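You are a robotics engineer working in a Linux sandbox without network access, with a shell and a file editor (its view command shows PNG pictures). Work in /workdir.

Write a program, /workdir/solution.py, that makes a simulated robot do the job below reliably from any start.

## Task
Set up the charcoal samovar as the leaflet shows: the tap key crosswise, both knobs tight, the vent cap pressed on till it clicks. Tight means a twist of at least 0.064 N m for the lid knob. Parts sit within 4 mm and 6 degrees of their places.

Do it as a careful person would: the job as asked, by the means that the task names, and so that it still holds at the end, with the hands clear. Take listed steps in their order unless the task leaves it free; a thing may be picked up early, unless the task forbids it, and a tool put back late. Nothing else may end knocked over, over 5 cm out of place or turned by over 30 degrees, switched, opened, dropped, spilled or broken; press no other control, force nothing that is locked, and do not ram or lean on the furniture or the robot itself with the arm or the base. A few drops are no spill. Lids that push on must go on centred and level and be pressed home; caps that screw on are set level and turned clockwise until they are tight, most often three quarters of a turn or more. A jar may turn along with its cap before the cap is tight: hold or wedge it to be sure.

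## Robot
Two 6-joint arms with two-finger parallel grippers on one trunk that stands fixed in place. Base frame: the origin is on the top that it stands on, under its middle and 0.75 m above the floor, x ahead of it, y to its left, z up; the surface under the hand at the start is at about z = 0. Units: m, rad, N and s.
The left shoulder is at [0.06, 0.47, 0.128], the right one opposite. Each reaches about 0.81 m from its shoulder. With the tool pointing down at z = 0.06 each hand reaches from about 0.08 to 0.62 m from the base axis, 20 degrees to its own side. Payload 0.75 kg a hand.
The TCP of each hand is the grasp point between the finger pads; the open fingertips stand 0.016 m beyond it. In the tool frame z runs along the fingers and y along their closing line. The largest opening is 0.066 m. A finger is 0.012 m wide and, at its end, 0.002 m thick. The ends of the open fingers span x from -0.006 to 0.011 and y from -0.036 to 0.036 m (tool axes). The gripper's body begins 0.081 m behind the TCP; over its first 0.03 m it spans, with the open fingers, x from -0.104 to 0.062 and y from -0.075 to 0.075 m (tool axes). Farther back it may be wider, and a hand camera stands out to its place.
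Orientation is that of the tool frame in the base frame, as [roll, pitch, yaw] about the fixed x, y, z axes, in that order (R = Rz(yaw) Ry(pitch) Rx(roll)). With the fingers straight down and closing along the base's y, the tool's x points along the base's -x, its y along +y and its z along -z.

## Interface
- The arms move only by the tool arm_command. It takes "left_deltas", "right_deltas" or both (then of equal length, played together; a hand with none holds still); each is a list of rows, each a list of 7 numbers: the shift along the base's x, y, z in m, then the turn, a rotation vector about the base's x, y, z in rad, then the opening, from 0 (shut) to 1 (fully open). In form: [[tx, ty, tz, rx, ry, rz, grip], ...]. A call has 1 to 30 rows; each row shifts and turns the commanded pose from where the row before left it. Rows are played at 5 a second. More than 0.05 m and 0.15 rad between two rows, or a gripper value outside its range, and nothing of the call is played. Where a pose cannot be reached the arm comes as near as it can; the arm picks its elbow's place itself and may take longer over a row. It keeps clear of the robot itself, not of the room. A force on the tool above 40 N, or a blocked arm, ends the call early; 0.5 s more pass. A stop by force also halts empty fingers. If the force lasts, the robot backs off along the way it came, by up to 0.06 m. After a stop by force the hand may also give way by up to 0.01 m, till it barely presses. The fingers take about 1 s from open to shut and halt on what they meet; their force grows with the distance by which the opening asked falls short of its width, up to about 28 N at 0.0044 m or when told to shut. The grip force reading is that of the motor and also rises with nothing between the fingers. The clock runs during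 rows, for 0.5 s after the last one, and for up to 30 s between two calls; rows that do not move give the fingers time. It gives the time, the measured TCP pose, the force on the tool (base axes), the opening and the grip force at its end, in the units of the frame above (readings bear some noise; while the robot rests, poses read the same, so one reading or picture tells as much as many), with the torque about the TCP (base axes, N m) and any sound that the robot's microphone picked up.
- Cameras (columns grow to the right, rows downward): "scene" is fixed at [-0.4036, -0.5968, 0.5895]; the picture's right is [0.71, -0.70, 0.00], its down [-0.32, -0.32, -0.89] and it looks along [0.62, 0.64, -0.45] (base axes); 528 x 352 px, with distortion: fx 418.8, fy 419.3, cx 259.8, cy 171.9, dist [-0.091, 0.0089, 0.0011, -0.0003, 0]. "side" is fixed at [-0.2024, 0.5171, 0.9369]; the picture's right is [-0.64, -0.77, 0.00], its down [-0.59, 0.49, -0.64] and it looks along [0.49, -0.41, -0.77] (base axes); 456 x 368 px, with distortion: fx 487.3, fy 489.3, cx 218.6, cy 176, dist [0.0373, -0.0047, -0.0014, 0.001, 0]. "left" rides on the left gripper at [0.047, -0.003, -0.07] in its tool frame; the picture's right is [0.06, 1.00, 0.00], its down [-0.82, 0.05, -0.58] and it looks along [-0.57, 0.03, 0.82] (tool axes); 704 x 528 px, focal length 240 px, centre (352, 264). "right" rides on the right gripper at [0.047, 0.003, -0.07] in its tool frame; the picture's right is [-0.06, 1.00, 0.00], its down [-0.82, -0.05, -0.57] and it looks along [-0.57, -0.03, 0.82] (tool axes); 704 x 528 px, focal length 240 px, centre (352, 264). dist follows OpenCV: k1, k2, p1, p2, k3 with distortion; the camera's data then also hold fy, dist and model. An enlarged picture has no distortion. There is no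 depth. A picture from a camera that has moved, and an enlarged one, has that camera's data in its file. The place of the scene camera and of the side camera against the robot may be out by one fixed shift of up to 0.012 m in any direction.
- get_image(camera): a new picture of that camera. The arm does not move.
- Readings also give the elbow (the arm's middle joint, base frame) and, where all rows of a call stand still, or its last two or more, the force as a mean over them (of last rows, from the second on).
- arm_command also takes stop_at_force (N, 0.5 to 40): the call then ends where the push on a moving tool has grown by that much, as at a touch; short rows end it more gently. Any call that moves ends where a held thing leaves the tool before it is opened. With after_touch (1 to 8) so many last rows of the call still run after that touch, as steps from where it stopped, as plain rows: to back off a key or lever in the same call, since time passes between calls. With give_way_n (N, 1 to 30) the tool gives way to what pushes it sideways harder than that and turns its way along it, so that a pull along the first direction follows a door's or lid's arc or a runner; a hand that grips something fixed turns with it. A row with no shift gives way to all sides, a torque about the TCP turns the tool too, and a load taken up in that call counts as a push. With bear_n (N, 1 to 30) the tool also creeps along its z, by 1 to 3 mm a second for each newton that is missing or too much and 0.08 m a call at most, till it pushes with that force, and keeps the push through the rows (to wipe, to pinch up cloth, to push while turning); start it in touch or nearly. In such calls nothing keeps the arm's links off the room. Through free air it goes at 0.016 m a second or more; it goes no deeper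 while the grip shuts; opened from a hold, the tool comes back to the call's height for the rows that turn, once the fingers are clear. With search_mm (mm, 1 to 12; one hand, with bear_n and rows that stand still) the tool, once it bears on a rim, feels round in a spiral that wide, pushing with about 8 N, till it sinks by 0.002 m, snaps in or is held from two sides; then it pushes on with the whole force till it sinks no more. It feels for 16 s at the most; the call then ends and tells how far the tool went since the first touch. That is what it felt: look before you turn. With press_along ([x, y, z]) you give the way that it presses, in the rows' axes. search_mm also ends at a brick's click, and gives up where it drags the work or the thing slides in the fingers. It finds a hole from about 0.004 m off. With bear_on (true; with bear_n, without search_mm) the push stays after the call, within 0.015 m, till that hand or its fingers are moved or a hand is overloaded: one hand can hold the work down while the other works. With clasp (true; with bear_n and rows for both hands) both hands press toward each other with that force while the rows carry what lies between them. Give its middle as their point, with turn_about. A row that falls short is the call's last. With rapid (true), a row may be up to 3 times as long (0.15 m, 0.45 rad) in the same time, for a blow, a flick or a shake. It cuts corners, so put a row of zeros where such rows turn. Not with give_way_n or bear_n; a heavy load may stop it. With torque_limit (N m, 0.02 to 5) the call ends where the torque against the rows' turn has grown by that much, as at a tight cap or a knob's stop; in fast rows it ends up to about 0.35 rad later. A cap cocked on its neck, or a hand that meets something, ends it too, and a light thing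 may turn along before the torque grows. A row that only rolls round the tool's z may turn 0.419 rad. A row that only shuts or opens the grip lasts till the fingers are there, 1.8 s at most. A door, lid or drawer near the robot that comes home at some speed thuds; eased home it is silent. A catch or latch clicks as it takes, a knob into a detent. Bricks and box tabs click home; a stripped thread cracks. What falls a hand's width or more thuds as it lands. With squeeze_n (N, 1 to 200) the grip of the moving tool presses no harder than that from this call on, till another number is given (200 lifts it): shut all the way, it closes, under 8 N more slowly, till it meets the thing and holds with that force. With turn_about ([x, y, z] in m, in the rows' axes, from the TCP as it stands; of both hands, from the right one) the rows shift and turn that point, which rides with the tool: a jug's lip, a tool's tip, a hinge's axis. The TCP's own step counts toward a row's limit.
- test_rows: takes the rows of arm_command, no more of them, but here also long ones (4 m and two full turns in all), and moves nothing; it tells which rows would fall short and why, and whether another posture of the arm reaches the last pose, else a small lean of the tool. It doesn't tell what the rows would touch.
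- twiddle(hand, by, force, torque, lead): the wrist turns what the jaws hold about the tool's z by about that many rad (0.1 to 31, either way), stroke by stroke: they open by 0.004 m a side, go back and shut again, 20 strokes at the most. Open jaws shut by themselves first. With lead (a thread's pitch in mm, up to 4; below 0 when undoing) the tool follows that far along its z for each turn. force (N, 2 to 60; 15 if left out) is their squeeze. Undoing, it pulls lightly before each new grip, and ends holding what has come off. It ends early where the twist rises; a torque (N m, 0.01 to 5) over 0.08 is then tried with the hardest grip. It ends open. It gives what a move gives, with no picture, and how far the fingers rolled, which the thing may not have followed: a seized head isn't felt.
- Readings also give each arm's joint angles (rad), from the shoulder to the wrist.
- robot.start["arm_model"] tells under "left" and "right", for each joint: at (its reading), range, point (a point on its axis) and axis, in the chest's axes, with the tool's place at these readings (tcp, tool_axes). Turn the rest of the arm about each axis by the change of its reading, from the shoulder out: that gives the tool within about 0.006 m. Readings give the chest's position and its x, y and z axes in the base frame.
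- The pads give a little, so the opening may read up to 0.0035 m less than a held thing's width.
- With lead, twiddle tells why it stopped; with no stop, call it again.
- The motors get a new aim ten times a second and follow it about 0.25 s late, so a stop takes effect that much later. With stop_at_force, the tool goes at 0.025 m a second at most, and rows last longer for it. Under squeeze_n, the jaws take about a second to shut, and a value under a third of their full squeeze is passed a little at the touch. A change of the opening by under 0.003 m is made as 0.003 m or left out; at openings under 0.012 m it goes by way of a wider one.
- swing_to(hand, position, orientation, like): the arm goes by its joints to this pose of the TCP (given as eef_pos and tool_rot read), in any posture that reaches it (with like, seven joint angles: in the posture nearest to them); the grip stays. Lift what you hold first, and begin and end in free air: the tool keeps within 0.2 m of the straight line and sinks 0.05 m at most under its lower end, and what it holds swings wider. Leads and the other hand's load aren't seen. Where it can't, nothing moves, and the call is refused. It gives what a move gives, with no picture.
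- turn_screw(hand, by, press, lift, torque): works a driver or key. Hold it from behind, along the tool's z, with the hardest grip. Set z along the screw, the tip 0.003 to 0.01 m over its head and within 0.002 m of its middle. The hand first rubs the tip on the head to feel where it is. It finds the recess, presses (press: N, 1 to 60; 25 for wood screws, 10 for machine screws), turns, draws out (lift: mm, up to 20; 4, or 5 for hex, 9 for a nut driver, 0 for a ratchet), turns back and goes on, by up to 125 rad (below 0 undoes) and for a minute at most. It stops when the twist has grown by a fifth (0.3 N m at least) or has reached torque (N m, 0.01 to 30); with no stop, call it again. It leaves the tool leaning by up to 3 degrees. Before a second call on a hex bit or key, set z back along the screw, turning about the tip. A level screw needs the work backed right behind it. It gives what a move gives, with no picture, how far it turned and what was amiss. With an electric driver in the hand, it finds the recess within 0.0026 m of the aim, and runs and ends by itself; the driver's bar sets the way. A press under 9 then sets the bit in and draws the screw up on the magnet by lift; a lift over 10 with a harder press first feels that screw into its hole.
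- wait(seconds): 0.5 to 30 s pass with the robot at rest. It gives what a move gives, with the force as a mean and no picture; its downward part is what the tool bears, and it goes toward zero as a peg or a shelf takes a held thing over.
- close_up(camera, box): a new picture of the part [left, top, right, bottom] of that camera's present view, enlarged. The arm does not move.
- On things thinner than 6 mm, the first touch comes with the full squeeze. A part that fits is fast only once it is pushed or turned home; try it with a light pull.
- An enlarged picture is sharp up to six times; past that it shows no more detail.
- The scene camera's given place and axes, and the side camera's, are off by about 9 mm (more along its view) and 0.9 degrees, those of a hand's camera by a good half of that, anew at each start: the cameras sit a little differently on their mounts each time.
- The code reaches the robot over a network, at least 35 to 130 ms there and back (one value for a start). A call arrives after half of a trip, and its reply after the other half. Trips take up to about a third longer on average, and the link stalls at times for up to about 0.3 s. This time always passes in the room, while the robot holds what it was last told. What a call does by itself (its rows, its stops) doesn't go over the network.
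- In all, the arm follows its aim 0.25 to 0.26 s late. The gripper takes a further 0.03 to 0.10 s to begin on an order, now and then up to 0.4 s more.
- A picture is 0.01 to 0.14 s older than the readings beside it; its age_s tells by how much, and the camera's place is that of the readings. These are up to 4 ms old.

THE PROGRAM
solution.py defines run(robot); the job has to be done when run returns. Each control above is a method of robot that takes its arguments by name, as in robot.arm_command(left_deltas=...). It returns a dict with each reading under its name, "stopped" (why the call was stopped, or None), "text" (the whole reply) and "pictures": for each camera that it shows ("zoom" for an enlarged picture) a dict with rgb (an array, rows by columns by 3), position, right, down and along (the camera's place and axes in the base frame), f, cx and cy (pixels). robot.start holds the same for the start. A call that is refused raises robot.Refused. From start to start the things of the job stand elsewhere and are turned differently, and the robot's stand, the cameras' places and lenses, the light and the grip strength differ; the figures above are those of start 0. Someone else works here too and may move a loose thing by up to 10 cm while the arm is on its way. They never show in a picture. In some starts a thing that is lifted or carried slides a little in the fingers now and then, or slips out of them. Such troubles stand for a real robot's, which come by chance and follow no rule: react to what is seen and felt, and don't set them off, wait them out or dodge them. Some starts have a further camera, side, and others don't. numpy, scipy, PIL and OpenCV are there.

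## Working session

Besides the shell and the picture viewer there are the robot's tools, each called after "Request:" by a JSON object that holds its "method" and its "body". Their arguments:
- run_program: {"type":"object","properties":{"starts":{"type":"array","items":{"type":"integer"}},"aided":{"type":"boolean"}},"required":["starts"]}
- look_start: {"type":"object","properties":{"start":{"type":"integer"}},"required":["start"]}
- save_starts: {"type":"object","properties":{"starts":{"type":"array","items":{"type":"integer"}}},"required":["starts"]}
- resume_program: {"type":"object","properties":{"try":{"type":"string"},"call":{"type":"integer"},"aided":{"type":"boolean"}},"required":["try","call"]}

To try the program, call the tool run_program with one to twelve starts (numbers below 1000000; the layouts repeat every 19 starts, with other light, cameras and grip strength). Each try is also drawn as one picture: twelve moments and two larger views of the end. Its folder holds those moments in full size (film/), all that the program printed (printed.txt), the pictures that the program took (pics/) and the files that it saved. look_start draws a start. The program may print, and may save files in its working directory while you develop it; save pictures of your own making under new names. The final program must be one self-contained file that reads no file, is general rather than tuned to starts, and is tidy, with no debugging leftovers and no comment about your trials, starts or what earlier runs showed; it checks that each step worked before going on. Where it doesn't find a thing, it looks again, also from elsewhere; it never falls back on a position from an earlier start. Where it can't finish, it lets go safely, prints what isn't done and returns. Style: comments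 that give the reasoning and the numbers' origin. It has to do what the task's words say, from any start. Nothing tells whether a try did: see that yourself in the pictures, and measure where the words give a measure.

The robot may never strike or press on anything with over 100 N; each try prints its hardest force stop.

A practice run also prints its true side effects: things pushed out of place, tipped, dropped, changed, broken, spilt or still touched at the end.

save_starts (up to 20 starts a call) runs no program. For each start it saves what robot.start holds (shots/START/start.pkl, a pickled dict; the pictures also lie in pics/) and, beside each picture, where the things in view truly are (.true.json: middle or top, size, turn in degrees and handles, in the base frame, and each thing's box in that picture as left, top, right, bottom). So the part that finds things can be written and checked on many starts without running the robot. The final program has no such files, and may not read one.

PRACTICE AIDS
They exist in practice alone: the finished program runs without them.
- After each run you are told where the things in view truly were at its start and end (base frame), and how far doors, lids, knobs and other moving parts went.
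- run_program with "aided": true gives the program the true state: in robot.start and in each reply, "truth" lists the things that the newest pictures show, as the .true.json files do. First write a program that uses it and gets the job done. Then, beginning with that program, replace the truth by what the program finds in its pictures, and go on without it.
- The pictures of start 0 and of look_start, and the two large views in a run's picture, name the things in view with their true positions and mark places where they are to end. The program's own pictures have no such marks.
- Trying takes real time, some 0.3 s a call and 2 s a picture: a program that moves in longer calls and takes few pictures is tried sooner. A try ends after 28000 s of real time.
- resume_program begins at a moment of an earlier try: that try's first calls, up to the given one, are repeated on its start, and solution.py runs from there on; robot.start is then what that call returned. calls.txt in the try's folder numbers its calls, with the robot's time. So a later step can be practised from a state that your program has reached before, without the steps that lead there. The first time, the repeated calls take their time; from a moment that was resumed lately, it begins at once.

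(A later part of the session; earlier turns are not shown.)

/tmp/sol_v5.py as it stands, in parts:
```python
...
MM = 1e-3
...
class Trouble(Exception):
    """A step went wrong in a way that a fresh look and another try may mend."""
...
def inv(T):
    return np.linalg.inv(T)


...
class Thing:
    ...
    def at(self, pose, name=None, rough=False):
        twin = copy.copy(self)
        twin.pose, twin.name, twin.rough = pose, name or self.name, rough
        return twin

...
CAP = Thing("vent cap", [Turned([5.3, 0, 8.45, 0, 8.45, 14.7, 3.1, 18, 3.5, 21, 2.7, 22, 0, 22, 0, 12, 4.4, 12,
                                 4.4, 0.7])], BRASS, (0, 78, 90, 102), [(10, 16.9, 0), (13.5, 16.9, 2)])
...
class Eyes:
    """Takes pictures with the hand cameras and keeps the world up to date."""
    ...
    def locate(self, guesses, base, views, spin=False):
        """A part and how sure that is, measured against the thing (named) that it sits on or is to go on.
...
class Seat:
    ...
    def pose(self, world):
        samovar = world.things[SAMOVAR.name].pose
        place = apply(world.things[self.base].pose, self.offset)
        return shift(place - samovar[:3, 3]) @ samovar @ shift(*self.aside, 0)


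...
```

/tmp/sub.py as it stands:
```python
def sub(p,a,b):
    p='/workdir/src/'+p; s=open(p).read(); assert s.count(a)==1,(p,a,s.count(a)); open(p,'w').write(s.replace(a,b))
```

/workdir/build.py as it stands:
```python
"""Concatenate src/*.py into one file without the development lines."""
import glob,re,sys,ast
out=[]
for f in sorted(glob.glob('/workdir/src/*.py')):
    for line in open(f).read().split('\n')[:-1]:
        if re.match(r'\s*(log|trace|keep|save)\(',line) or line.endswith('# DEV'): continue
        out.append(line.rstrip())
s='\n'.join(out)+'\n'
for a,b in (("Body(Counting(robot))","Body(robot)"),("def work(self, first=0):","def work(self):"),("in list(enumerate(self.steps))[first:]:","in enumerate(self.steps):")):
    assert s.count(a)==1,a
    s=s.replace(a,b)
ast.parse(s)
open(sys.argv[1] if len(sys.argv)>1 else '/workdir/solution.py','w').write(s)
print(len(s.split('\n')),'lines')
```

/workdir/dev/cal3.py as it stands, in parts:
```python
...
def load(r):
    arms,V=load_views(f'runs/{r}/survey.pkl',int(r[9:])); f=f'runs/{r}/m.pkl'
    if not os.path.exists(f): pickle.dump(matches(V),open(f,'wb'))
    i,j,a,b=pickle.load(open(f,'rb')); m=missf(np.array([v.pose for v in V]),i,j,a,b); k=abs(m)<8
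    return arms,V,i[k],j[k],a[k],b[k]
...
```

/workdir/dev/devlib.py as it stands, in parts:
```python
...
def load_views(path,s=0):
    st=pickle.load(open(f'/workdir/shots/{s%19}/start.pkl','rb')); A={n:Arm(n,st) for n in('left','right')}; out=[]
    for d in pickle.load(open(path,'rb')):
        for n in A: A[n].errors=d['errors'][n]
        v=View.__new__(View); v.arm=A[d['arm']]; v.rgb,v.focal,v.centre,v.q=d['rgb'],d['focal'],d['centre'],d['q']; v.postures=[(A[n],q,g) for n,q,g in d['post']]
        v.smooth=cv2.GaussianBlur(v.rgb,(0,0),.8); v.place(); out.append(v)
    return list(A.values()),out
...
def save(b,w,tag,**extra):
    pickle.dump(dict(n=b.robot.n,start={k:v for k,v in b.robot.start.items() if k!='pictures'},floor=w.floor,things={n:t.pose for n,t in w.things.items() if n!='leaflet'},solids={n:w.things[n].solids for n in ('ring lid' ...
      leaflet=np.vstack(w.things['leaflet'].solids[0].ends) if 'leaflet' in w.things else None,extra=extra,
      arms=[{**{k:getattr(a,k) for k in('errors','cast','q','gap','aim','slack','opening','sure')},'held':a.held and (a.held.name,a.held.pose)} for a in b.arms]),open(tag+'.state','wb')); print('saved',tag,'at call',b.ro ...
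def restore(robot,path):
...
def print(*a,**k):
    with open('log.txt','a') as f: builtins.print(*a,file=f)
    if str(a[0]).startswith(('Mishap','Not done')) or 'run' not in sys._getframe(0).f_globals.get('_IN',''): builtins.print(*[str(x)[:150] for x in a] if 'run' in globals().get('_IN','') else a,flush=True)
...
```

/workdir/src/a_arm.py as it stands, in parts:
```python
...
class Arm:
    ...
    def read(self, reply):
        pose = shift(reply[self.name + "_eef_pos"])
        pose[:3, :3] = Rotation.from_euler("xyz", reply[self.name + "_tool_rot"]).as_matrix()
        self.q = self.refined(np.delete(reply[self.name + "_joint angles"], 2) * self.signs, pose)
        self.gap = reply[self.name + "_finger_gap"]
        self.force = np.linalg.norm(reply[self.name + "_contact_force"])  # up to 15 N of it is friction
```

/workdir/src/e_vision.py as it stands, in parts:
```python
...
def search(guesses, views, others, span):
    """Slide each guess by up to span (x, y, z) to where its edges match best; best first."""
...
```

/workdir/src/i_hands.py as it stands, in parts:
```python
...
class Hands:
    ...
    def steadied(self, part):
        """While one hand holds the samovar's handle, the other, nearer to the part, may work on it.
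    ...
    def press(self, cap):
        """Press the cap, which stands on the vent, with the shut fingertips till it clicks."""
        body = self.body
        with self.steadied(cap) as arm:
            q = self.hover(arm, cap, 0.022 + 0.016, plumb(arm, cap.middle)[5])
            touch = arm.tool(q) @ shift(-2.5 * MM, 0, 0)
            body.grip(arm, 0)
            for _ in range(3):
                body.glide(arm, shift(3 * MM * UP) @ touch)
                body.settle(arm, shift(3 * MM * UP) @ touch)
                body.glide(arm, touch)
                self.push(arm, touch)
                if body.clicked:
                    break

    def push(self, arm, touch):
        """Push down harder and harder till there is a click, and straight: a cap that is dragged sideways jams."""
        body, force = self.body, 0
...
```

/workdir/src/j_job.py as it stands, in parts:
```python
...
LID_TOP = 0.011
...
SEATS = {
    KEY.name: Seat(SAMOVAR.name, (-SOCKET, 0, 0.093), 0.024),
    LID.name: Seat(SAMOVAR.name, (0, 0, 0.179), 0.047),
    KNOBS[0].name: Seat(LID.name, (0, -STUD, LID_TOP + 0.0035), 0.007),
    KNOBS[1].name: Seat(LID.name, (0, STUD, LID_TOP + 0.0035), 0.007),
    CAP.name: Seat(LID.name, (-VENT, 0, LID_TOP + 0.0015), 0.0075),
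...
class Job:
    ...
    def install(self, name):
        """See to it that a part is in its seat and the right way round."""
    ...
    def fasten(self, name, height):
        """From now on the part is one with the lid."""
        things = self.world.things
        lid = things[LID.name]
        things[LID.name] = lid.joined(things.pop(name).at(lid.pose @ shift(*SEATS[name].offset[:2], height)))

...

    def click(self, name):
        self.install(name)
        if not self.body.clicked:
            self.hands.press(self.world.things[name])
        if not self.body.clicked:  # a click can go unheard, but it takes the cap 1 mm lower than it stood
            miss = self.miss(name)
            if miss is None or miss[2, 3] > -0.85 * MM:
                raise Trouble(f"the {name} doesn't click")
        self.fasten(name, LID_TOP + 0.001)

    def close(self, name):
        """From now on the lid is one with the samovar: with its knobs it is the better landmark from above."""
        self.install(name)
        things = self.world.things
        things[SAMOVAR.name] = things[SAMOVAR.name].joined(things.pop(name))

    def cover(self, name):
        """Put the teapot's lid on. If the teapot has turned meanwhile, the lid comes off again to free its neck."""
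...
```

View /workdir/runs/058_start514/film.png

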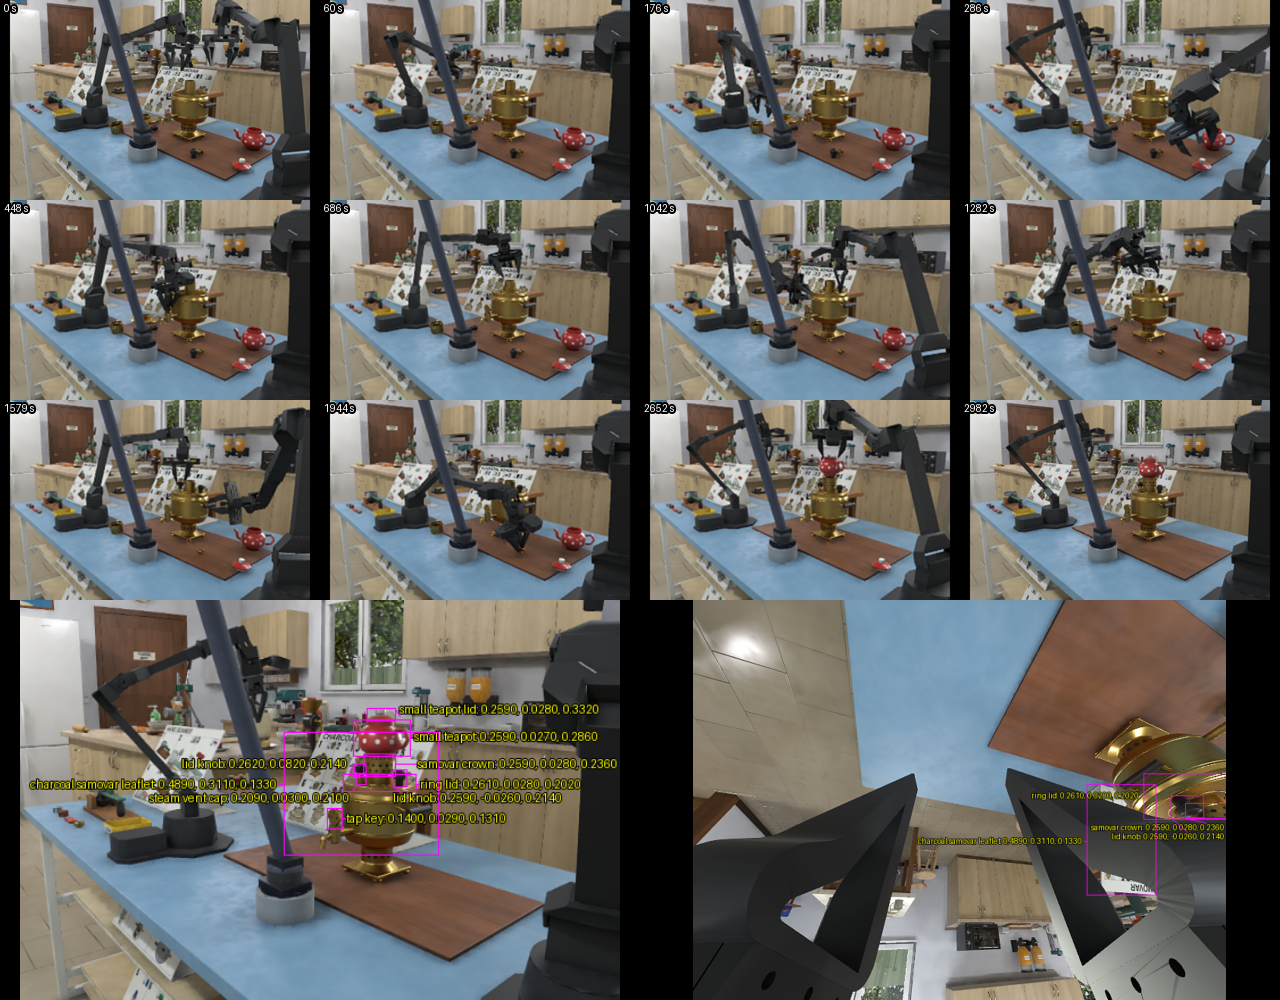

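```bash
cd /workdir; cat runs/058_start514/printed.txt; ls runs/058_start514/pics | wc -l; ls runs/058_start514/pics | tail -8
python3 - <<'E'
# compress each try's call list: runs of arm_command (a), close_up (C), get_image (G); test_rows dropped
import itertools
for s in range(510,520):
    rows=[l.split() for l in open(f'/workdir/runs/058_start{s}/calls.txt')]
    rows=[r for r in rows if r[3]!='test_rows']
    out=[]
    for k,g in itertools.groupby(rows,key=lambda r:r[3]):
        g=list(g)
        out.append({'arm_command':f'{len(g)}','close_up':f'C','get_image':'G','swing_to':'S'}.get(k,k)+(f'@{g[0][0]}' if k=='close_up' and s==514 else ''))
    if s==514: print(s,' '.join(out))
E
echo; echo "cap height at the end in the logged batch, where the snap was recorded:"; for d in runs/057_start50*; do echo "$d $(grep -ciE 'snap' $d/log.txt)"; done; ls runs/057_start500
```

```text
Done: find the parts
Done: put the tap key in crosswise
Done: put the ring lid on
Done: screw the first knob tight
Done: set the ring lid straight
Done: screw the second knob tight
Done: set the ring lid straight again
Done: press the vent cap on
Done: see that the ring lid is still straight
Done: put the crown on
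Mishap: the left arm was stopped: left hand would fall short: row 17, 18, 22, 23, 24, 25 (row 17: the arm can't take that pose from this posture; short by 0.007 m and 0.017 rad; another posture of the arm reaches the last pose)
Done: put the teapot on
Done: put the teapot's lid on
Done: see that the tap key is still crosswise
486
918_zoom.json
918_zoom.png
923_zoom.json
923_zoom.png
931_zoom.json
931_zoom.png
946_zoom.json
946_zoom.png
514 S 1 S 1 G 1 G 1 G 1 G 1 G 1 G 2 G 1 G 1 G 1 G 1 G 1 G 1 G 1 G 2 G 1 G 1 G 1 G 1 G 1 G 2 G 1 G 1 G 1 G 1 G 1 G 1 G 1 G 2 C@99 1 C@102 1 C@105 1 C@108 1 C@111 1 C@114 1 C@117 1 C@120 1 C@123 1 C@126 1 C@129 1 C@132 2 C@137 1 C@140 1 C@143 1 C@146 1 C@149 1 C@152 1 C@155 1 C@158 1 C@161 1 C@164 1 C@167 1 C@170 2 G 2 G 2 C@185 1 C@188 2 C@193 7 C@203 16 C@221 2 C@226 6 C@236 1 C@239 2 C@244 12 C@258 1 C@261 7 C@271 1 C@274 2 C@279 2 G 2 G 1 C@292 1 C@295 2 C@300 2 C@305 1 C@308 1 C@311 8 C@321 20 C@343 1 C@346 4 C@353 1 C@356 2 C@361 34 C@397 1 C@400 7 C@410 1 C@413 2 C@418 1 G 2 G 1 C@429 1 C@432 1 C@435 12 C@450 18 C@470 1 C@473 4 C@480 1 C@483 2 C@488 13 C@503 1 C@506 7 C@516 1 C@519 1 C@522 13 C@540 15 C@557 166 S 2 S 1 C@732 1 C@735 2 C@740 3 C@747 1 C@750 1 C@753 1 G 2 G 2 C@766 1 C@769 1 C@772 5 C@780 21 C@804 1 C@807 5 C@815 1 C@818 2 C@823 17 C@842 1 C@845 8 C@857 1 C@860 2 C@865 5 C@873 12 C@887 159 S 1 S 1 C@1053 1 C@1056 1 C@1059 1 C@1062 1 C@1065 1 C@1068 1 G 2 G 1 C@1079 1 C@1082 2 C@1087 15 C@1106 13 C@1122 1 C@1125 3 C@1131 1 C@1134 1 C@1137 10 C@1149 1 C@1152 7 C@1162 1 C@1165 2 C@1170 1 C@1173 1 C@1176 1 C@1179 1 G 2 G 2 C@1192 1 C@1195 1 C@1198 2 C@1202 16 C@1220 1 C@1223 3 C@1229 1 C@1232 2 C@1237 19 C@1258 1 C@1261 7 C@1271 1 C@1274 1 C@1277 1 G 2 G 1 C@1288 1 C@1291 1 C@1294 6 C@1302 12 C@1316 1 C@1319 7 C@1329 1 C@1332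 2 C@1337 27 S 1 C@1371 1 C@1374 1 C@1377 1 C@1380 1 C@1383 2 C@1388 1 G 2 G 1 C@1399 1 C@1402 1 C@1405 11 C@1418 18 C@1440 1 C@1443 4 C@1450 1 C@1453 2 C@1458 15 C@1476 1 C@1479 1 C@1482 1 C@1485 2 C@1490 15 C@1507 1 C@1510 1 C@1513 16 C@1531 1 C@1534 8 C@1546 1 C@1549 2 C@1554 3 C@1561 1 C@1564 1 C@1567 6 C@1576 14 C@1592 1 C@1595 7 C@1605 1 C@1608 2 C@1613 13 C@1628 1 C@1631 1 C@1634 1 C@1637 2 C@1642 10 C@1654 1 C@1657 1 C@1660 12 C@1674 1 C@1677 9 C@1690 1 C@1693 2 C@1698 1 C@1701 1 C@1704 1 C@1707 1 C@1710 1 C@1713 1 C@1716 1

cap height at the end in the logged batch, where the snap was recorded:
runs/057_start500 1
runs/057_start501 1
runs/057_start502 1
runs/057_start503 1
runs/057_start504 1
runs/057_start505 1
runs/057_start506 1
runs/057_start507 1
runs/057_start508 1
runs/057_start509 1
calls.txt
film
film.png
k1.pkl
k10.pkl
k10t.pkl
k11.pkl
k11t.pkl
k12.pkl
k12t.pkl
k13.pkl
k13t.pkl
k14.pkl
k14t.pkl
k15.pkl
k15t.pkl
k16.pkl
k16t.pkl
k17.pkl
k17t.pkl
k18.pkl
k18t.pkl
k19.pkl
k19t.pkl
k1t.pkl
k2.pkl
k20.pkl
k20t.pkl
k21.pkl
k21t.pkl
k22.pkl
k22t.pkl
k23.pkl
k23t.pkl
k24.pkl
k24t.pkl
k25.pkl
k25t.pkl
k26.pkl
k26t.pkl
k27.pkl
k27t.pkl
k28.pkl
k28t.pkl
k29.pkl
k29t.pkl
k2t.pkl
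k3.pkl
k30.pkl
k30t.pkl
k31.pkl
k31t.pkl
k32.pkl
k32t.pkl
k33.pkl
k33t.pkl
k34.pkl
k34t.pkl
k35.pkl
k35t.pkl
k36.pkl
k36t.pkl
k37.pkl
k37t.pkl
k38.pkl
k38t.pkl
k39.pkl
k39t.pkl
k3t.pkl
k4.pkl
k40.pkl
k40t.pkl
k41.pkl
k41t.pkl
k42.pkl
k42t.pkl
k43.pkl
k43t.pkl
k44.pkl
k44t.pkl
k45.pkl
k45t.pkl
k46.pkl
k46t.pkl
k47.pkl
k47t.pkl
k48.pkl
k48t.pkl
k4t.pkl
k5.pkl
k5t.pkl
k6.pkl
k6t.pkl
k7.pkl
k7t.pkl
k8.pkl
k8t.pkl
k9.pkl
k9t.pkl
log.txt
pics
printed.txt
s1.state
s10.state
s11.state
s12.state
s13.state
s2.state
s3.state
s4.state
s5.state
s6.state
s7.state
s8.state
s9.state
solution.py
```

```bash
cd /workdir; python3 - <<'E'
from PIL import Image, ImageDraw
import glob
W=Image.new('RGB',(5*380,2*380))
for i,s in enumerate(range(510,520)):
    f=sorted(glob.glob(f'runs/058_start{s}/film/11_*.png'))[0]
    im=Image.open(f).convert('RGB'); w,h=im.size
    im=im.crop((int(w*.30),0,int(w*.30)+h,h)).resize((380,380),Image.LANCZOS)
    ImageDraw.Draw(im).text((5,5),str(s),fill='yellow')
    W.paste(im,(i%5*380,i//5*380))
W.save('v/ends058.png')
E
```

```text
(no output)
```

View /workdir/v/ends058.png

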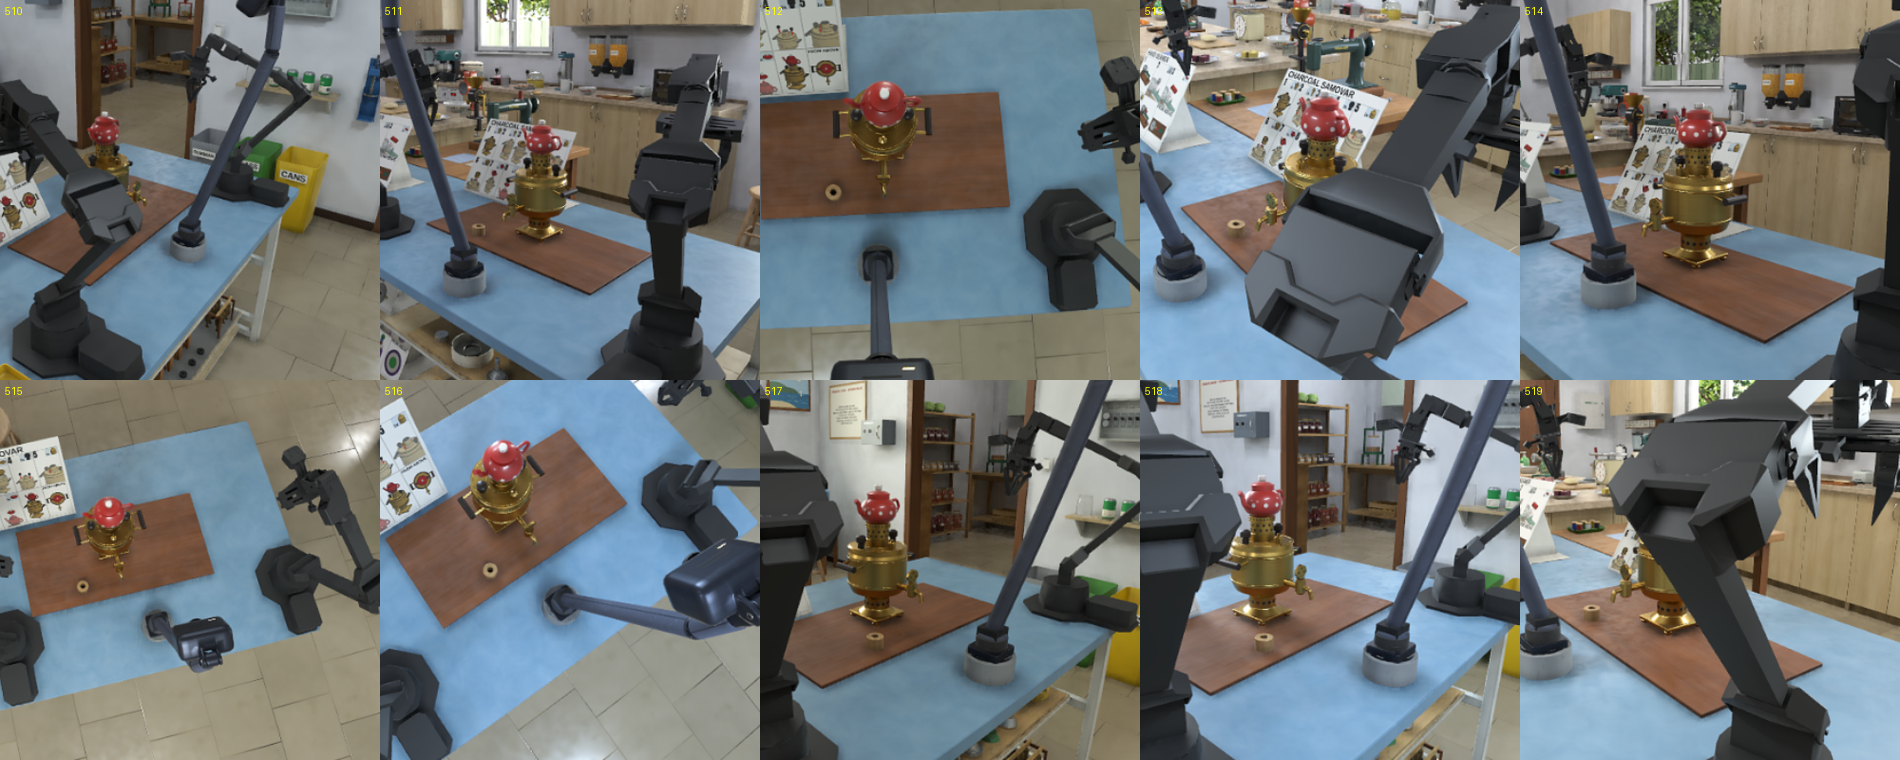

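```bash
cd /workdir; for d in runs/057_start50*; do echo "== $d"; grep -nE "snap|check vent cap|pressed|Done: press" $d/log.txt | cut -c1-170; done; f=$(ls shots/*/pics/*.true.json | head -1); head -c 500 $f; echo; ls runs/058_start514/pics | sort -n | sed -n '1,4p;300,330p' | tr '\n' ' '; cat runs/058_start514/pics/$(ls runs/058_start514/pics | sort -n | grep zoom.json | sed -n 120p)
```

```text
== runs/057_start500
191:check vent cap [-0.6  0.  -0.3] 0.42 0
201:   # 1248 arm_command heard: snap
202:  pressed 12 [ 0.4  0.4 -1. ] 16.61
203:Done: press the vent cap on
== runs/057_start501
196:check vent cap [-0.9  0.  -0.4] 0.31 0
206:   # 1276 arm_command heard: snap
207:  pressed 12 [-0.2  0.  -0.7] 10.72
208:Done: press the vent cap on
== runs/057_start502
175:check vent cap [-0.5 -0.  -0.1] 0.52 0
183:   # 1146 arm_command heard: snap
184:  pressed 6 [-0.3 -0.5 -0.9] 16.04
185:Done: press the vent cap on
== runs/057_start503
187:check vent cap [-1.  -0.1 -0. ] 0.21 0
195:   # 1157 arm_command heard: snap
196:  pressed 6 [-0.5 -0.2 -0.9] 9.65
197:Done: press the vent cap on
== runs/057_start504
193:check vent cap [-0.6 -0.  -0.2] 0.16 0
202:   # 1211 arm_command heard: snap
203:  pressed 9 [-0.2  0.7 -0.8] 11.84
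204:Done: press the vent cap on
== runs/057_start505
184:check vent cap [-0.9 -0.  -0.2] 0.18 0
190:   # 1192 arm_command heard: snap
191:  pressed 0 [ 0.4 -0.7 -1. ] 25.65
192:Done: press the vent cap on
== runs/057_start506
195:check vent cap [-1.1 -0.  -0.1] 0.14 0
201:   # 1193 arm_command heard: snap
202:  pressed 0 [-1.  -1.1  1. ] 7.3
203:Done: press the vent cap on
== runs/057_start507
224:   # 1505 arm_command heard: snap
233:check vent cap [-0.6  0.  -1.5] 0.18 0
235:Done: press the vent cap on
== runs/057_start508
207:   # 1376 arm_command heard: snap
211:check vent cap [-0.4  0.  -0.1] 0.2 0
213:Done: press the vent cap on
== runs/057_start509
206:check vent cap [-0.7  0.  -0.2] 0.44 0
213:   # 1439 arm_command heard: snap
214:  pressed 3 [ 0.1 -0.4  0.7] 19.46
215:Done: press the vent cap on
{"time_s": 0.0, "things": [{"name": "tap key", "centre": [0.225, 0.125, 0.039], "size": [0.036, 0.022, 0.061], "yaw": -117.0, "tilt": 0, "foot_top_z": [0.008, 0.069], "box": [373, 78, 403, 103]}, {"name": "ring lid", "centre": [0.335, 0.197, 0.023], "size": [0.148, 0.148, 0.029], "yaw": -90.0, "tilt": 0, "foot_top_z": [0.008, 0.037], "box": [374, 126, 475, 228]}, {"name": "samovar crown", "centre": [0.198, 0.25, 0.028], "size": [0.062, 0.062, 0.039], "yaw": -17.0, "tilt": 0, "foot_top_z": [0.008
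000_left.json 000_left.png 000_right.json 000_right.png 1201_zoom.png 1213_zoom.json 1213_zoom.png 1216_zoom.json 1216_zoom.png 1226_zoom.json 1226_zoom.png 1229_zoom.json 1229_zoom.png 1234_zoom.json 1234_zoom.png 1238_zoom.json 1238_zoom.png 1241_zoom.json 1241_zoom.png 1244_zoom.json 1244_zoom.png 1247_left.json 1247_left.png 1252_right.json 1252_right.png 1257_zoom.json 1257_zoom.png 1260_zoom.json 1260_zoom.png 1263_zoom.json 1263_zoom.png 1267_zoom.json 1267_zoom.png 1285_zoom.json 1285_zoom.png {"position": [0.0883, 0.2731, 0.1513], "right": [0.1125, -0.9922, 0.0536], "down": [-0.828, -0.0638, 0.5571], "along": [-0.5493, -0.107, -0.8287], "f": 658.0, "cx": 352.7, "cy": 449.8, "age_s": 0.045}
```

```bash
cd /workdir; sed -n 190,216p runs/057_start508/log.txt | cut -c1-220; echo ======; sed -n 212,236p runs/057_start507/log.txt | cut -c1-220; echo ======; echo "all logged tries in which the cap was measured after a snap"; python3 - <<'E'
import glob,re
for f in sorted(glob.glob('/workdir/runs/0[345]*/log.txt')):
    L=open(f).read().split('\n')
    ev=[(i,l.strip()[:60]) for i,l in enumerate(L) if re.search(r'heard: .*(snap|click)|check vent cap|pressed|Done: press',l)]
    s=' | '.join(e for _,e in ev)
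    if re.search(r'heard.*check vent cap',s) or s.count('heard')>1: print(f.split('/')[3],s)
E
```

```text
 recount crown 0.41
 recount teapot 0.4
 inspect vent cap [ 208.2 -139.5   17.3] 89.44 0.76
vent cap 16.9 [313.6  79.2 200.9] left True 4.04 lean 55.0 [46.9 46.9]
 sight vent cap [-0.1 -0.9  1.2 -1.4 -0.2  0.8] 0.79
 at [-0.1 -0.3  0.7  1.7  8.8 -0.9]
 gap 16.0
 base ring lid [-0.1  0.   0.3 -2.4 -3.1 -1.3] 0.82
 locate vent cap [ 2.  -0.6 -0.9 11.7  8.  -0.1] 0.87 [np.float64(0.84), np.float64(0.87)]
 base ring lid [ 0.2  0.1  0.2 -1.7 -4.2  2.5] 0.78
 locate vent cap [-0.2  0.2 -2.3 -5.  14.2  0. ] 0.8 [np.float64(0.77), np.float64(0.8)]
 hover [0.2 0.6 1.  1.9 0.5 7.9]
 down [ 0.1 -0.1 -1.7  0.5 -3.3  1.3]
 miss [-0.1  0.1  1.7] 0.19
 base ring lid [ 0.2  0.8 -0.   2.9  0.4  2.7] 0.82
 locate vent cap [ -0.1   0.7  -1.8  29.7 -17.9  -0.1] 0.9 [np.float64(0.86), np.float64(0.9)]
 miss [-0.4  0.2 -0.1] 1.87
   # 1376 arm_command heard: snap
 base ring lid [-0.2 -0.6 -0.4  1.6  4.  -2.2] 0.88
 locate vent cap [ -0.1  -0.6  -0.1 -28.1  11.3  -0.1] 0.89 [np.float64(0.89)]
 lid turned -0.13
check vent cap [-0.4  0.  -0.1] 0.2 0
 offsets [-0.4 -0. ] [-0.4 -0. ]
Done: press the vent cap on
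saved s8 at call 1389 t 2375.9
 base samovar [-0.  -0.2  0.1 -0.  -0.  -2.6] 0.54
 locate ring lid [-0.2 -0.1 -0.2  1.8  5.6  2.4] 0.67 [np.float64(0.67)]
======
Done: set the ring lid straight again
saved s7 at call 1428 t 2508.9
 inspect vent cap [ 253.7 -143.8   15.4] 88.05 0.84
vent cap 16.9 [311.1  33.8 200.2] right True 4.12 lean 55.0 [46.9 46.9]
 sight vent cap [-0.2  0.1  0.2  0.   1.5  0.8] 0.87
 at [ 0.7  0.   1.4 -3.5 -2.7  0.5]
 gap 15.6
 base ring lid [-1.2 -1.9 -0.9  3.3  0.6 -5.8] 0.81
 locate vent cap [ 0.9  1.  -3.  -4.8 -8.8 -0.1] 0.84 [np.float64(0.81), np.float64(0.84)]
 base ring lid [0.7 1.5 0.7 6.4 2.4 1.2] 0.77
 locate vent cap [ 0.1  1.  -2.9  0.4 21.3  0. ] 0.72 [np.float64(0.72), np.float64(0.72)]
 hover [-0.2 -0.4  1.7  4.9  2.8  1.4]
   # 1505 arm_command heard: snap
 down [-0.1 -0.8 -1.  -3.2 12.4  9.3]
 miss [0.1 0.8 1. ] 0.73
 base ring lid [-0.8 -0.2 -0.1 -3.3 -0.6 -7.1] 0.7
 locate vent cap [-1.7 -0.8 -3.  28.5 -0.9  0.4] 0.85 [np.float64(0.82), np.float64(0.85)]
 miss [-0.8 -0.2 -1.8] 1.97
 base ring lid [ 1.2  1.4  0.4 -1.4 -2.5  0.7] 0.82
 locate vent cap [  1.4   1.4   0.6 -28.5  12.9   0. ] 0.86 [np.float64(0.86)]
 lid turned 0.18
check vent cap [-0.6  0.  -1.5] 0.18 0
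 offsets [-0.6 -0. ] [-0.6 -0. ]
Done: press the vent cap on
saved s8 at call 1531 t 2689.4
======
all logged tries in which the cap was measured after a snap
050_start190 # 1103 arm_command heard: snap | check vent cap [-0.6 -0.  -1.6] 0.31 0 | Done: press the vent cap on
050_start208 # 1076 arm_command heard: snap | check vent cap [-0.3 -0.  -0.3] 0.22 0 | Done: press the vent cap on
054_start414 # 1319 arm_command heard: snap | check vent cap [-0.6 -0.  -1.4] 0.47 0 | Done: press the vent cap on
057_start507 # 1505 arm_command heard: snap | check vent cap [-0.6  0.  -1.5] 0.18 0 | Done: press the vent cap on
057_start508 # 1376 arm_command heard: snap | check vent cap [-0.4  0.  -0.1] 0.2 0 | Done: press the vent cap on
```

```bash
cd /workdir; python3 - <<'E'
import glob
from PIL import Image, ImageDraw
def tail(run,name):
    return f'runs/{run}/film.png'
for run in ('057_start508','057_start507'):
    print(run, Image.open(tail(run,'')).size)
W=Image.new('RGB',(1900,800))
for i,run in enumerate(('057_start508','057_start507')):
    im=Image.open(f'runs/{run}/film.png').convert('RGB').crop((0,600,640,1000)).resize((950,594),Image.LANCZOS)
    ImageDraw.Draw(im).text((5,5),run,fill='white'); W.paste(im,(950*i,0))
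W.crop((0,0,1900,594)).save('v/cap508.png')
E
cat dev/devlib.py | head -70
```

```text
057_start508 (1280, 1000)
057_start507 (1280, 1000)
import glob
for _f in sorted(glob.glob('/workdir/src/*.py')): exec(compile(open(_f).read(),_f,'exec'))
np.set_printoptions(precision=2,suppress=True,linewidth=200)
import pickle,os,sys,time
def save_views(views,path):
    pickle.dump([dict(arm=v.arm.name,rgb=v.rgb,focal=v.focal,centre=v.centre,q=v.q,post=[(a.name,q,g) for a,q,g in v.postures],errors={a.name:a.errors for a,_,_ in v.postures}) for v in views],open(path,'wb'))
def load_views(path,s=0):
    st=pickle.load(open(f'/workdir/shots/{s%19}/start.pkl','rb')); A={n:Arm(n,st) for n in('left','right')}; out=[]
    for d in pickle.load(open(path,'rb')):
        for n in A: A[n].errors=d['errors'][n]
        v=View.__new__(View); v.arm=A[d['arm']]; v.rgb,v.focal,v.centre,v.q=d['rgb'],d['focal'],d['centre'],d['q']; v.postures=[(A[n],q,g) for n,q,g in d['post']]
        v.smooth=cv2.GaussianBlur(v.rgb,(0,0),.8); v.place(); out.append(v)
    return list(A.values()),out
def truth(s):
    import json
    T={}
    for f in glob.glob(f'/workdir/shots/{s%19}/pics/*.true.json'):
        d=json.load(open(f))
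        for t in (d if isinstance(d,list) else d['things']): T[(t['name'],tuple(t['centre']))]=t
    return list(T.values())
def recast(arms,views):
    for arm in arms:
        grey=np.log(np.median([v.smooth[400:460,150:200] for v in views if v.arm is arm],(0,1,2))+8); arm.cast=grey-grey.mean()
NAMES={'samovar':'charcoal samovar','tap key':'tap key','ring lid':'ring lid','knob':'lid knob','vent cap':'steam vent cap','crown':'samovar crown','teapot':'small teapot','teapot lid':'small teapot lid'}
def versus(t,T,off=0):
    n=NAMES[t.name.replace('left ','').replace('right ','').replace('second ','').replace('first ','')]; sk=t.skin(.003); c=apply(t.pose,(sk.min(0)+sk.max(0))/2)-off
    b=min([x for x in T if x['name']==n],key=lambda x:np.linalg.norm(x['centre']-c)); return (c-b['centre'])*1e3,round(tilt_of(t.pose)/DEG),b['tilt'],round(wrap(yaw_of(t.pose)-(b['yaw']+90)*DEG)/DEG)
PARTS=dict(lid=LID,crown=CROWN,pot=POT,potlid=POT_LID,key=KEY,knob1=KNOB,knob2=KNOB,cap=CAP,samovar=SAMOVAR,board=BOARD)
PROTO={t.name:t for t in (SAMOVAR,BOARD,STAND,KEY,LID,KNOB,CAP,CROWN,POT,POT_LID)}
def proto(n): return PROTO['knob' if 'knob' in n else n]
def log(*a): print(*[np.round(x,1) if isinstance(x,np.ndarray) else round(float(x),2) if isinstance(x,(float,np.floating)) else x for x in a],flush=True)
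TRACE=[0]
def trace(*a):
    if TRACE[0]: log(*a)
_K=[0]
def keep(views,things):
    _K[0]+=1; save_views(views,f'k{_K[0]}.pkl'); pickle.dump(([(t.name,t.pose) for t in things],[v.pose for v in views]),open(f'k{_K[0]}t.pkl','wb'))
class Counting:
    def __init__(s,robot,start=None,n=0): s._r=robot; s.start=start or robot.start; s.n=n; s.Refused=robot.Refused
    def __getattr__(s,k):
        f=getattr(s._r,k)
        def g(**a):
            r=f(**a); s.n+=1
            if k not in('close_up','get_image','test_rows'):
                if 'out of reach' in r['text']: print('   #',s.n,[l for l in r['text'].split('\n') if 'out of reach' in l])
                t=' | '.join(l for l in r.get('text','').split('chest axes')[-1].split('\n')[1:] if 'so far' not in l)
                if t and 'twist' not in t and 'torque' not in t: print('   #',s.n,k,t[:160].replace('\n',' | '),flush=True)
            return r
        return g
def joined(l): return [('knob' if s.radius>.016 else 'vent cap',s.at[:3,3]) for s in l.solids[4:]] if l else []
def save(b,w,tag,**extra):
    pickle.dump(dict(n=b.robot.n,start={k:v for k,v in b.robot.start.items() if k!='pictures'},floor=w.floor,things={n:t.pose for n,t in w.things.items() if n!='leaflet'},solids={n:w.things[n].solids for n in ('ring lid','samovar') if n in w.things},
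      leaflet=np.vstack(w.things['leaflet'].solids[0].ends) if 'leaflet' in w.things else None,extra=extra,
      arms=[{**{k:getattr(a,k) for k in('errors','cast','q','gap','aim','slack','opening','sure')},'held':a.held and (a.held.name,a.held.pose)} for a in b.arms]),open(tag+'.state','wb')); print('saved',tag,'at call',b.robot.n,'t',b.reply['time_s'],flush=True)
def restore(robot,path):
    d=pickle.load(open(path,'rb')); b=Body(Counting(robot,d['start'],d['n']) if robot else type('R',(),dict(start=d['start']))); w=World(b.arms); w.floor=d['floor']
    for a,x in zip(b.arms,d['arms']):
        for k,v in x.items(): setattr(a,k,v)
        if a.held: a.held=proto(a.held[0]).at(a.held[1],a.held[0])
    w.things={n:proto(n).at(p,n) for n,p in d['things'].items()}
    for n,o in d.get('joined',[]): l=w.things['ring lid']; w.things['ring lid']=l.joined(PROTO[n].at(l.pose@shift(o)))
    for n,so in d.get('solids',{}).items(): t=w.things[n]; w.things[n]=Thing(n,so,t.colour,t.tilts/DEG,t.grips,t.symmetry).at(t.pose)
    if d['leaflet'] is not None: w.things['leaflet']=Thing('leaflet',[Hull(d['leaflet']/MM)])
    return b,w,d['extra']
def pic_views(run,nums,arms,gap=.066):
    """views rebuilt from a run's pictures (other arm taken as parked)"""
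    import json
    from PIL import Image
    out=[]
    for n in nums:
```

View /workdir/v/cap508.png

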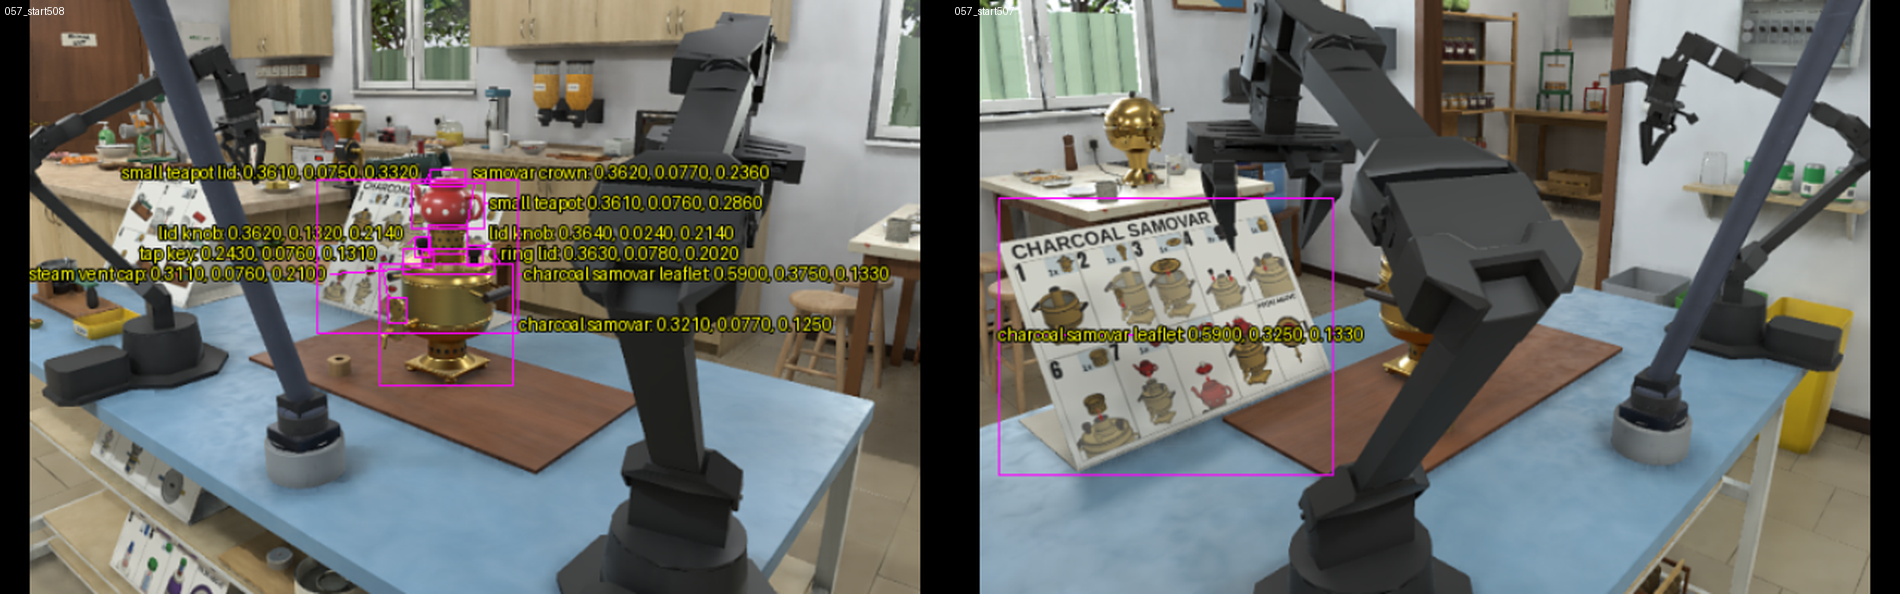

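```bash
cd /workdir; python3 - <<'E'
import sys; sys.path.insert(0,'/tmp')
from sub import sub
sub('j_job.py','''    def click(self, name):
        self.install(name)
        if not self.body.clicked:
            self.hands.press(self.world.things[name])
        if not self.body.clicked:  # a click can go unheard, but it takes the cap 1 mm lower than it stood
            miss = self.miss(name)
            if miss is None or miss[2, 3] > -0.85 * MM:
                raise Trouble(f"the {name} doesn't click")
        self.fasten(name, LID_TOP + 0.001)
''','''    def click(self, name):
        """Press the cap till it is heard and seen to be home: a snap while it is set on doesn't prove that."""
        def sunk():  # home is up to 1.5 mm lower than where it rests
            return (inv(SEATS[name].pose(self.world)) @ self.world.things[name].pose)[2, 3] < -0.85 * MM

        self.install(name)
        heard = self.body.clicked
        for _ in range(2):
            if heard and sunk():
                break
            heard |= self.hands.press(self.world.things[name])
            if self.miss(name) is None:
                raise Trouble(f"the {name} isn't on the vent")
        if not (heard or sunk()):  # after two firm presses, either sign will do
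            raise Trouble(f"the {name} doesn't click")
        self.fasten(name, LID_TOP + 0.001)
''')
sub('i_hands.py','''        """Press the cap, which stands on the vent, with the shut fingertips till it clicks."""
        body = self.body
        with self.steadied(cap) as arm:
''','''        """Press the cap, which stands on the vent, with the shut fingertips till it clicks. Tells if it did."""
        body = self.body
        with self.steadied(cap) as arm:
            body.clicked = False
''')
sub('i_hands.py','''                if body.clicked:
                    break

    def push''','''                if body.clicked:
                    break
        return body.clicked

    def push''')
E
python3 build.py /tmp/sol_v6.py; python3 /tmp/lint.py /tmp/sol_v6.py; diff /tmp/sol_v5.py /tmp/sol_v6.py
cat > /tmp/capz.py <<'E'
import sys; sys.path.insert(0,'/workdir/dev')
from devlib import *
import devlib
s=int(sys.argv[1]); R=f'/workdir/runs/057_start{s}/'
class Rb: Refused=Exception
names=[]
k=1
while os.path.exists(R+f'k{k}t.pkl'):
    names.append([n for n,_ in pickle.load(open(R+f'k{k}t.pkl','rb'))[0]]); k+=1
last=max(i for i,n in enumerate(names) if any('cap' in x for x in n))+1
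b,w,_=restore(None,R+'s7.state')
out=[]
for k in (last,last+1):
    arms,views=load_views(R+f'k{k}.pkl',s)
    things,poses=pickle.load(open(R+f'k{k}t.pkl','rb'))
    devlib.log=lambda *a:None; devlib.keep=lambda *a:None
    seat=SEATS['vent cap']; g=CAP.at(seat.pose(w)); w.things['vent cap']=g
    seen,m=Eyes(b,w).locate([g],'ring lid',views,spin=True)
    out.append(f"{names[k-1]} z {(inv(seat.pose(w))@seen.pose)[2,3]*1e3:.2f} merit {m:.2f}")
print(s,' -> '.join(out))
E
mkdir -p /tmp/scr; cd /tmp/scr; for s in 500 501 502 503 504 505 506 507 508 509; do (OMP_NUM_THREADS=1 timeout 90 python3 /tmp/capz.py $s 2>&1 | tail -1) & done; wait
```

```text
2201 lines
unused in search {'score'}
unused in edges {'eye'}
unused in __init__ {'sums'}
undefined set()
long []
1961c1961
<         """Press the cap, which stands on the vent, with the shut fingertips till it clicks."""
---
>         """Press the cap, which stands on the vent, with the shut fingertips till it clicks. Tells if it did."""
1963a1964
>             body.clicked = False
1973a1975
>         return body.clicked
2136a2139,2142
>         """Press the cap till it is heard and seen to be home: a snap while it is set on doesn't prove that."""
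>         def sunk():  # home is up to 1.5 mm lower than where it rests
>             return (inv(SEATS[name].pose(self.world)) @ self.world.things[name].pose)[2, 3] < -0.85 * MM
> 
2138,2143c2144,2152
<         if not self.body.clicked:
<             self.hands.press(self.world.things[name])
<         if not self.body.clicked:  # a click can go unheard, but it takes the cap 1 mm lower than it stood
<             miss = self.miss(name)
<             if miss is None or miss[2, 3] > -0.85 * MM:
<                 raise Trouble(f"the {name} doesn't click")
---
>         heard = self.body.clicked
>         for _ in range(2):
>             if heard and sunk():
>                 break
>             heard |= self.hands.press(self.world.things[name])
>             if self.miss(name) is None:
>                 raise Trouble(f"the {name} isn't on the vent")
>         if not (heard or sunk()):  # after two firm presses, either sign will do
>             raise Trouble(f"the {name} doesn't click")
AttributeError: type object 'R' has no attribute 'Refused'
AttributeError: type object 'R' has no attribute 'Refused'
AttributeError: type object 'R' has no attribute 'Refused'
AttributeError: type object 'R' has no attribute 'Refused'
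AttributeError: type object 'R' has no attribute 'Refused'
AttributeError: type object 'R' has no attribute 'Refused'
AttributeError: type object 'R' has no attribute 'Refused'
AttributeError: type object 'R' has no attribute 'Refused'
AttributeError: type object 'R' has no attribute 'Refused'
AttributeError: type object 'R' has no attribute 'Refused'
```

```bash
cd /tmp/scr; sed -i 's/restore(None,/restore(Rb,/' /tmp/capz.py; for s in 500 501 502 503 504 505 506 507 508 509; do (OMP_NUM_THREADS=1 timeout 90 python3 /tmp/capz.py $s 2>&1 | tail -1) & done; wait
```

```text
503 ['ring lid', 'vent cap'] z -0.09 merit 0.87 -> ['samovar', 'ring lid'] z -1.35 merit 0.75
504 ['ring lid', 'vent cap'] z -0.21 merit 0.88 -> ['samovar', 'ring lid'] z -1.41 merit 0.73
509 ['ring lid', 'vent cap'] z -0.18 merit 0.88 -> ['samovar', 'ring lid'] z 0.01 merit 0.75
508 ['ring lid', 'vent cap'] z -0.12 merit 0.88 -> ['samovar', 'ring lid'] z -0.30 merit 0.61
501 ['ring lid', 'vent cap'] z -0.43 merit 0.80 -> ['samovar', 'ring lid'] z -1.28 merit 0.67
505 ['ring lid', 'vent cap'] z -0.20 merit 0.86 -> ['samovar', 'ring lid'] z -1.22 merit 0.69
506 ['ring lid', 'vent cap'] z -0.16 merit 0.87 -> ['samovar', 'ring lid'] z -0.07 merit 0.68
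507 ['ring lid', 'vent cap'] z -1.44 merit 0.86 -> ['samovar', 'ring lid'] z -1.47 merit 0.77
502 ['ring lid', 'vent cap'] z -0.22 merit 0.85 -> ['samovar', 'ring lid'] z -1.31 merit 0.71
500 ['ring lid', 'vent cap'] z -0.27 merit 0.87 -> ['samovar', 'ring lid'] z -1.21 merit 0.69
```

```bash
cd /workdir; for s in 500 501 505 506 509; do echo "== $s"; grep -nE "  press|snap" runs/057_start$s/log.txt | cut -c1-120; done; echo; echo "sideways drift (mm) by push (N), all logged presses since batch 045"; python3 - <<'E'
import glob,re,collections,numpy as np
D=collections.defaultdict(list)
for f in sorted(glob.glob('/workdir/runs/0[45]*/log.txt')):
    if int(f.split('/')[3][:3])<45: continue
    for l in open(f):
        m=re.match(r'\s+press(?:ed)? (\d+) \[(.*)\] (\S+)',l)
        if m:
            o=np.array(m[2].split(),float); D[int(m[1])].append((np.hypot(*o[:2]),o[2],float(m[3])))
for k in sorted(D):
    a=np.array(D[k]); print(k,len(a),'drift mean/max',a[:,0].mean().round(1),a[:,0].max().round(1),'z min',a[:,1].min(),'force max',a[:,2].max())
E
```

```text
== 500
197:  press 0 [1.1 0.5 0.7] 2.47
198:  press 3 [0.1 1.1 0.2] 6.43
199:  press 6 [1.1 0.1 0. ] 7.85
200:  press 9 [ 1.2  1.2 -0.2] 8.21
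201:   # 1248 arm_command heard: snap
202:  pressed 12 [ 0.4  0.4 -1. ] 16.61
== 501
202:  press 0 [-0.1 -0.   0.5] 10.88
203:  press 3 [0.1 0.2 0.6] 8.71
204:  press 6 [-0.5  0.4  0.4] 15.97
205:  press 9 [-0.6  0.2  0.2] 15.33
206:   # 1276 arm_command heard: snap
207:  pressed 12 [-0.2  0.  -0.7] 10.72
== 505
190:   # 1192 arm_command heard: snap
191:  pressed 0 [ 0.4 -0.7 -1. ] 25.65
== 506
201:   # 1193 arm_command heard: snap
202:  pressed 0 [-1.  -1.1  1. ] 7.3
== 509
212:  press 0 [-1.5  0.7  0.6] 19.38
213:   # 1439 arm_command heard: snap
214:  pressed 3 [ 0.1 -0.4  0.7] 19.46

sideways drift (mm) by push (N), all logged presses since batch 045
0 32 drift mean/max 0.8 2.0 z min -1.5 force max 25.65
3 20 drift mean/max 0.7 1.2 z min -1.2 force max 20.02
6 16 drift mean/max 0.7 1.1 z min -0.9 force max 17.1
9 13 drift mean/max 0.6 1.7 z min -0.9 force max 15.33
12 5 drift mean/max 0.3 0.6 z min -1.4 force max 17.02
15 1 drift mean/max 1.0 1.0 z min -0.5 force max 15.98
```

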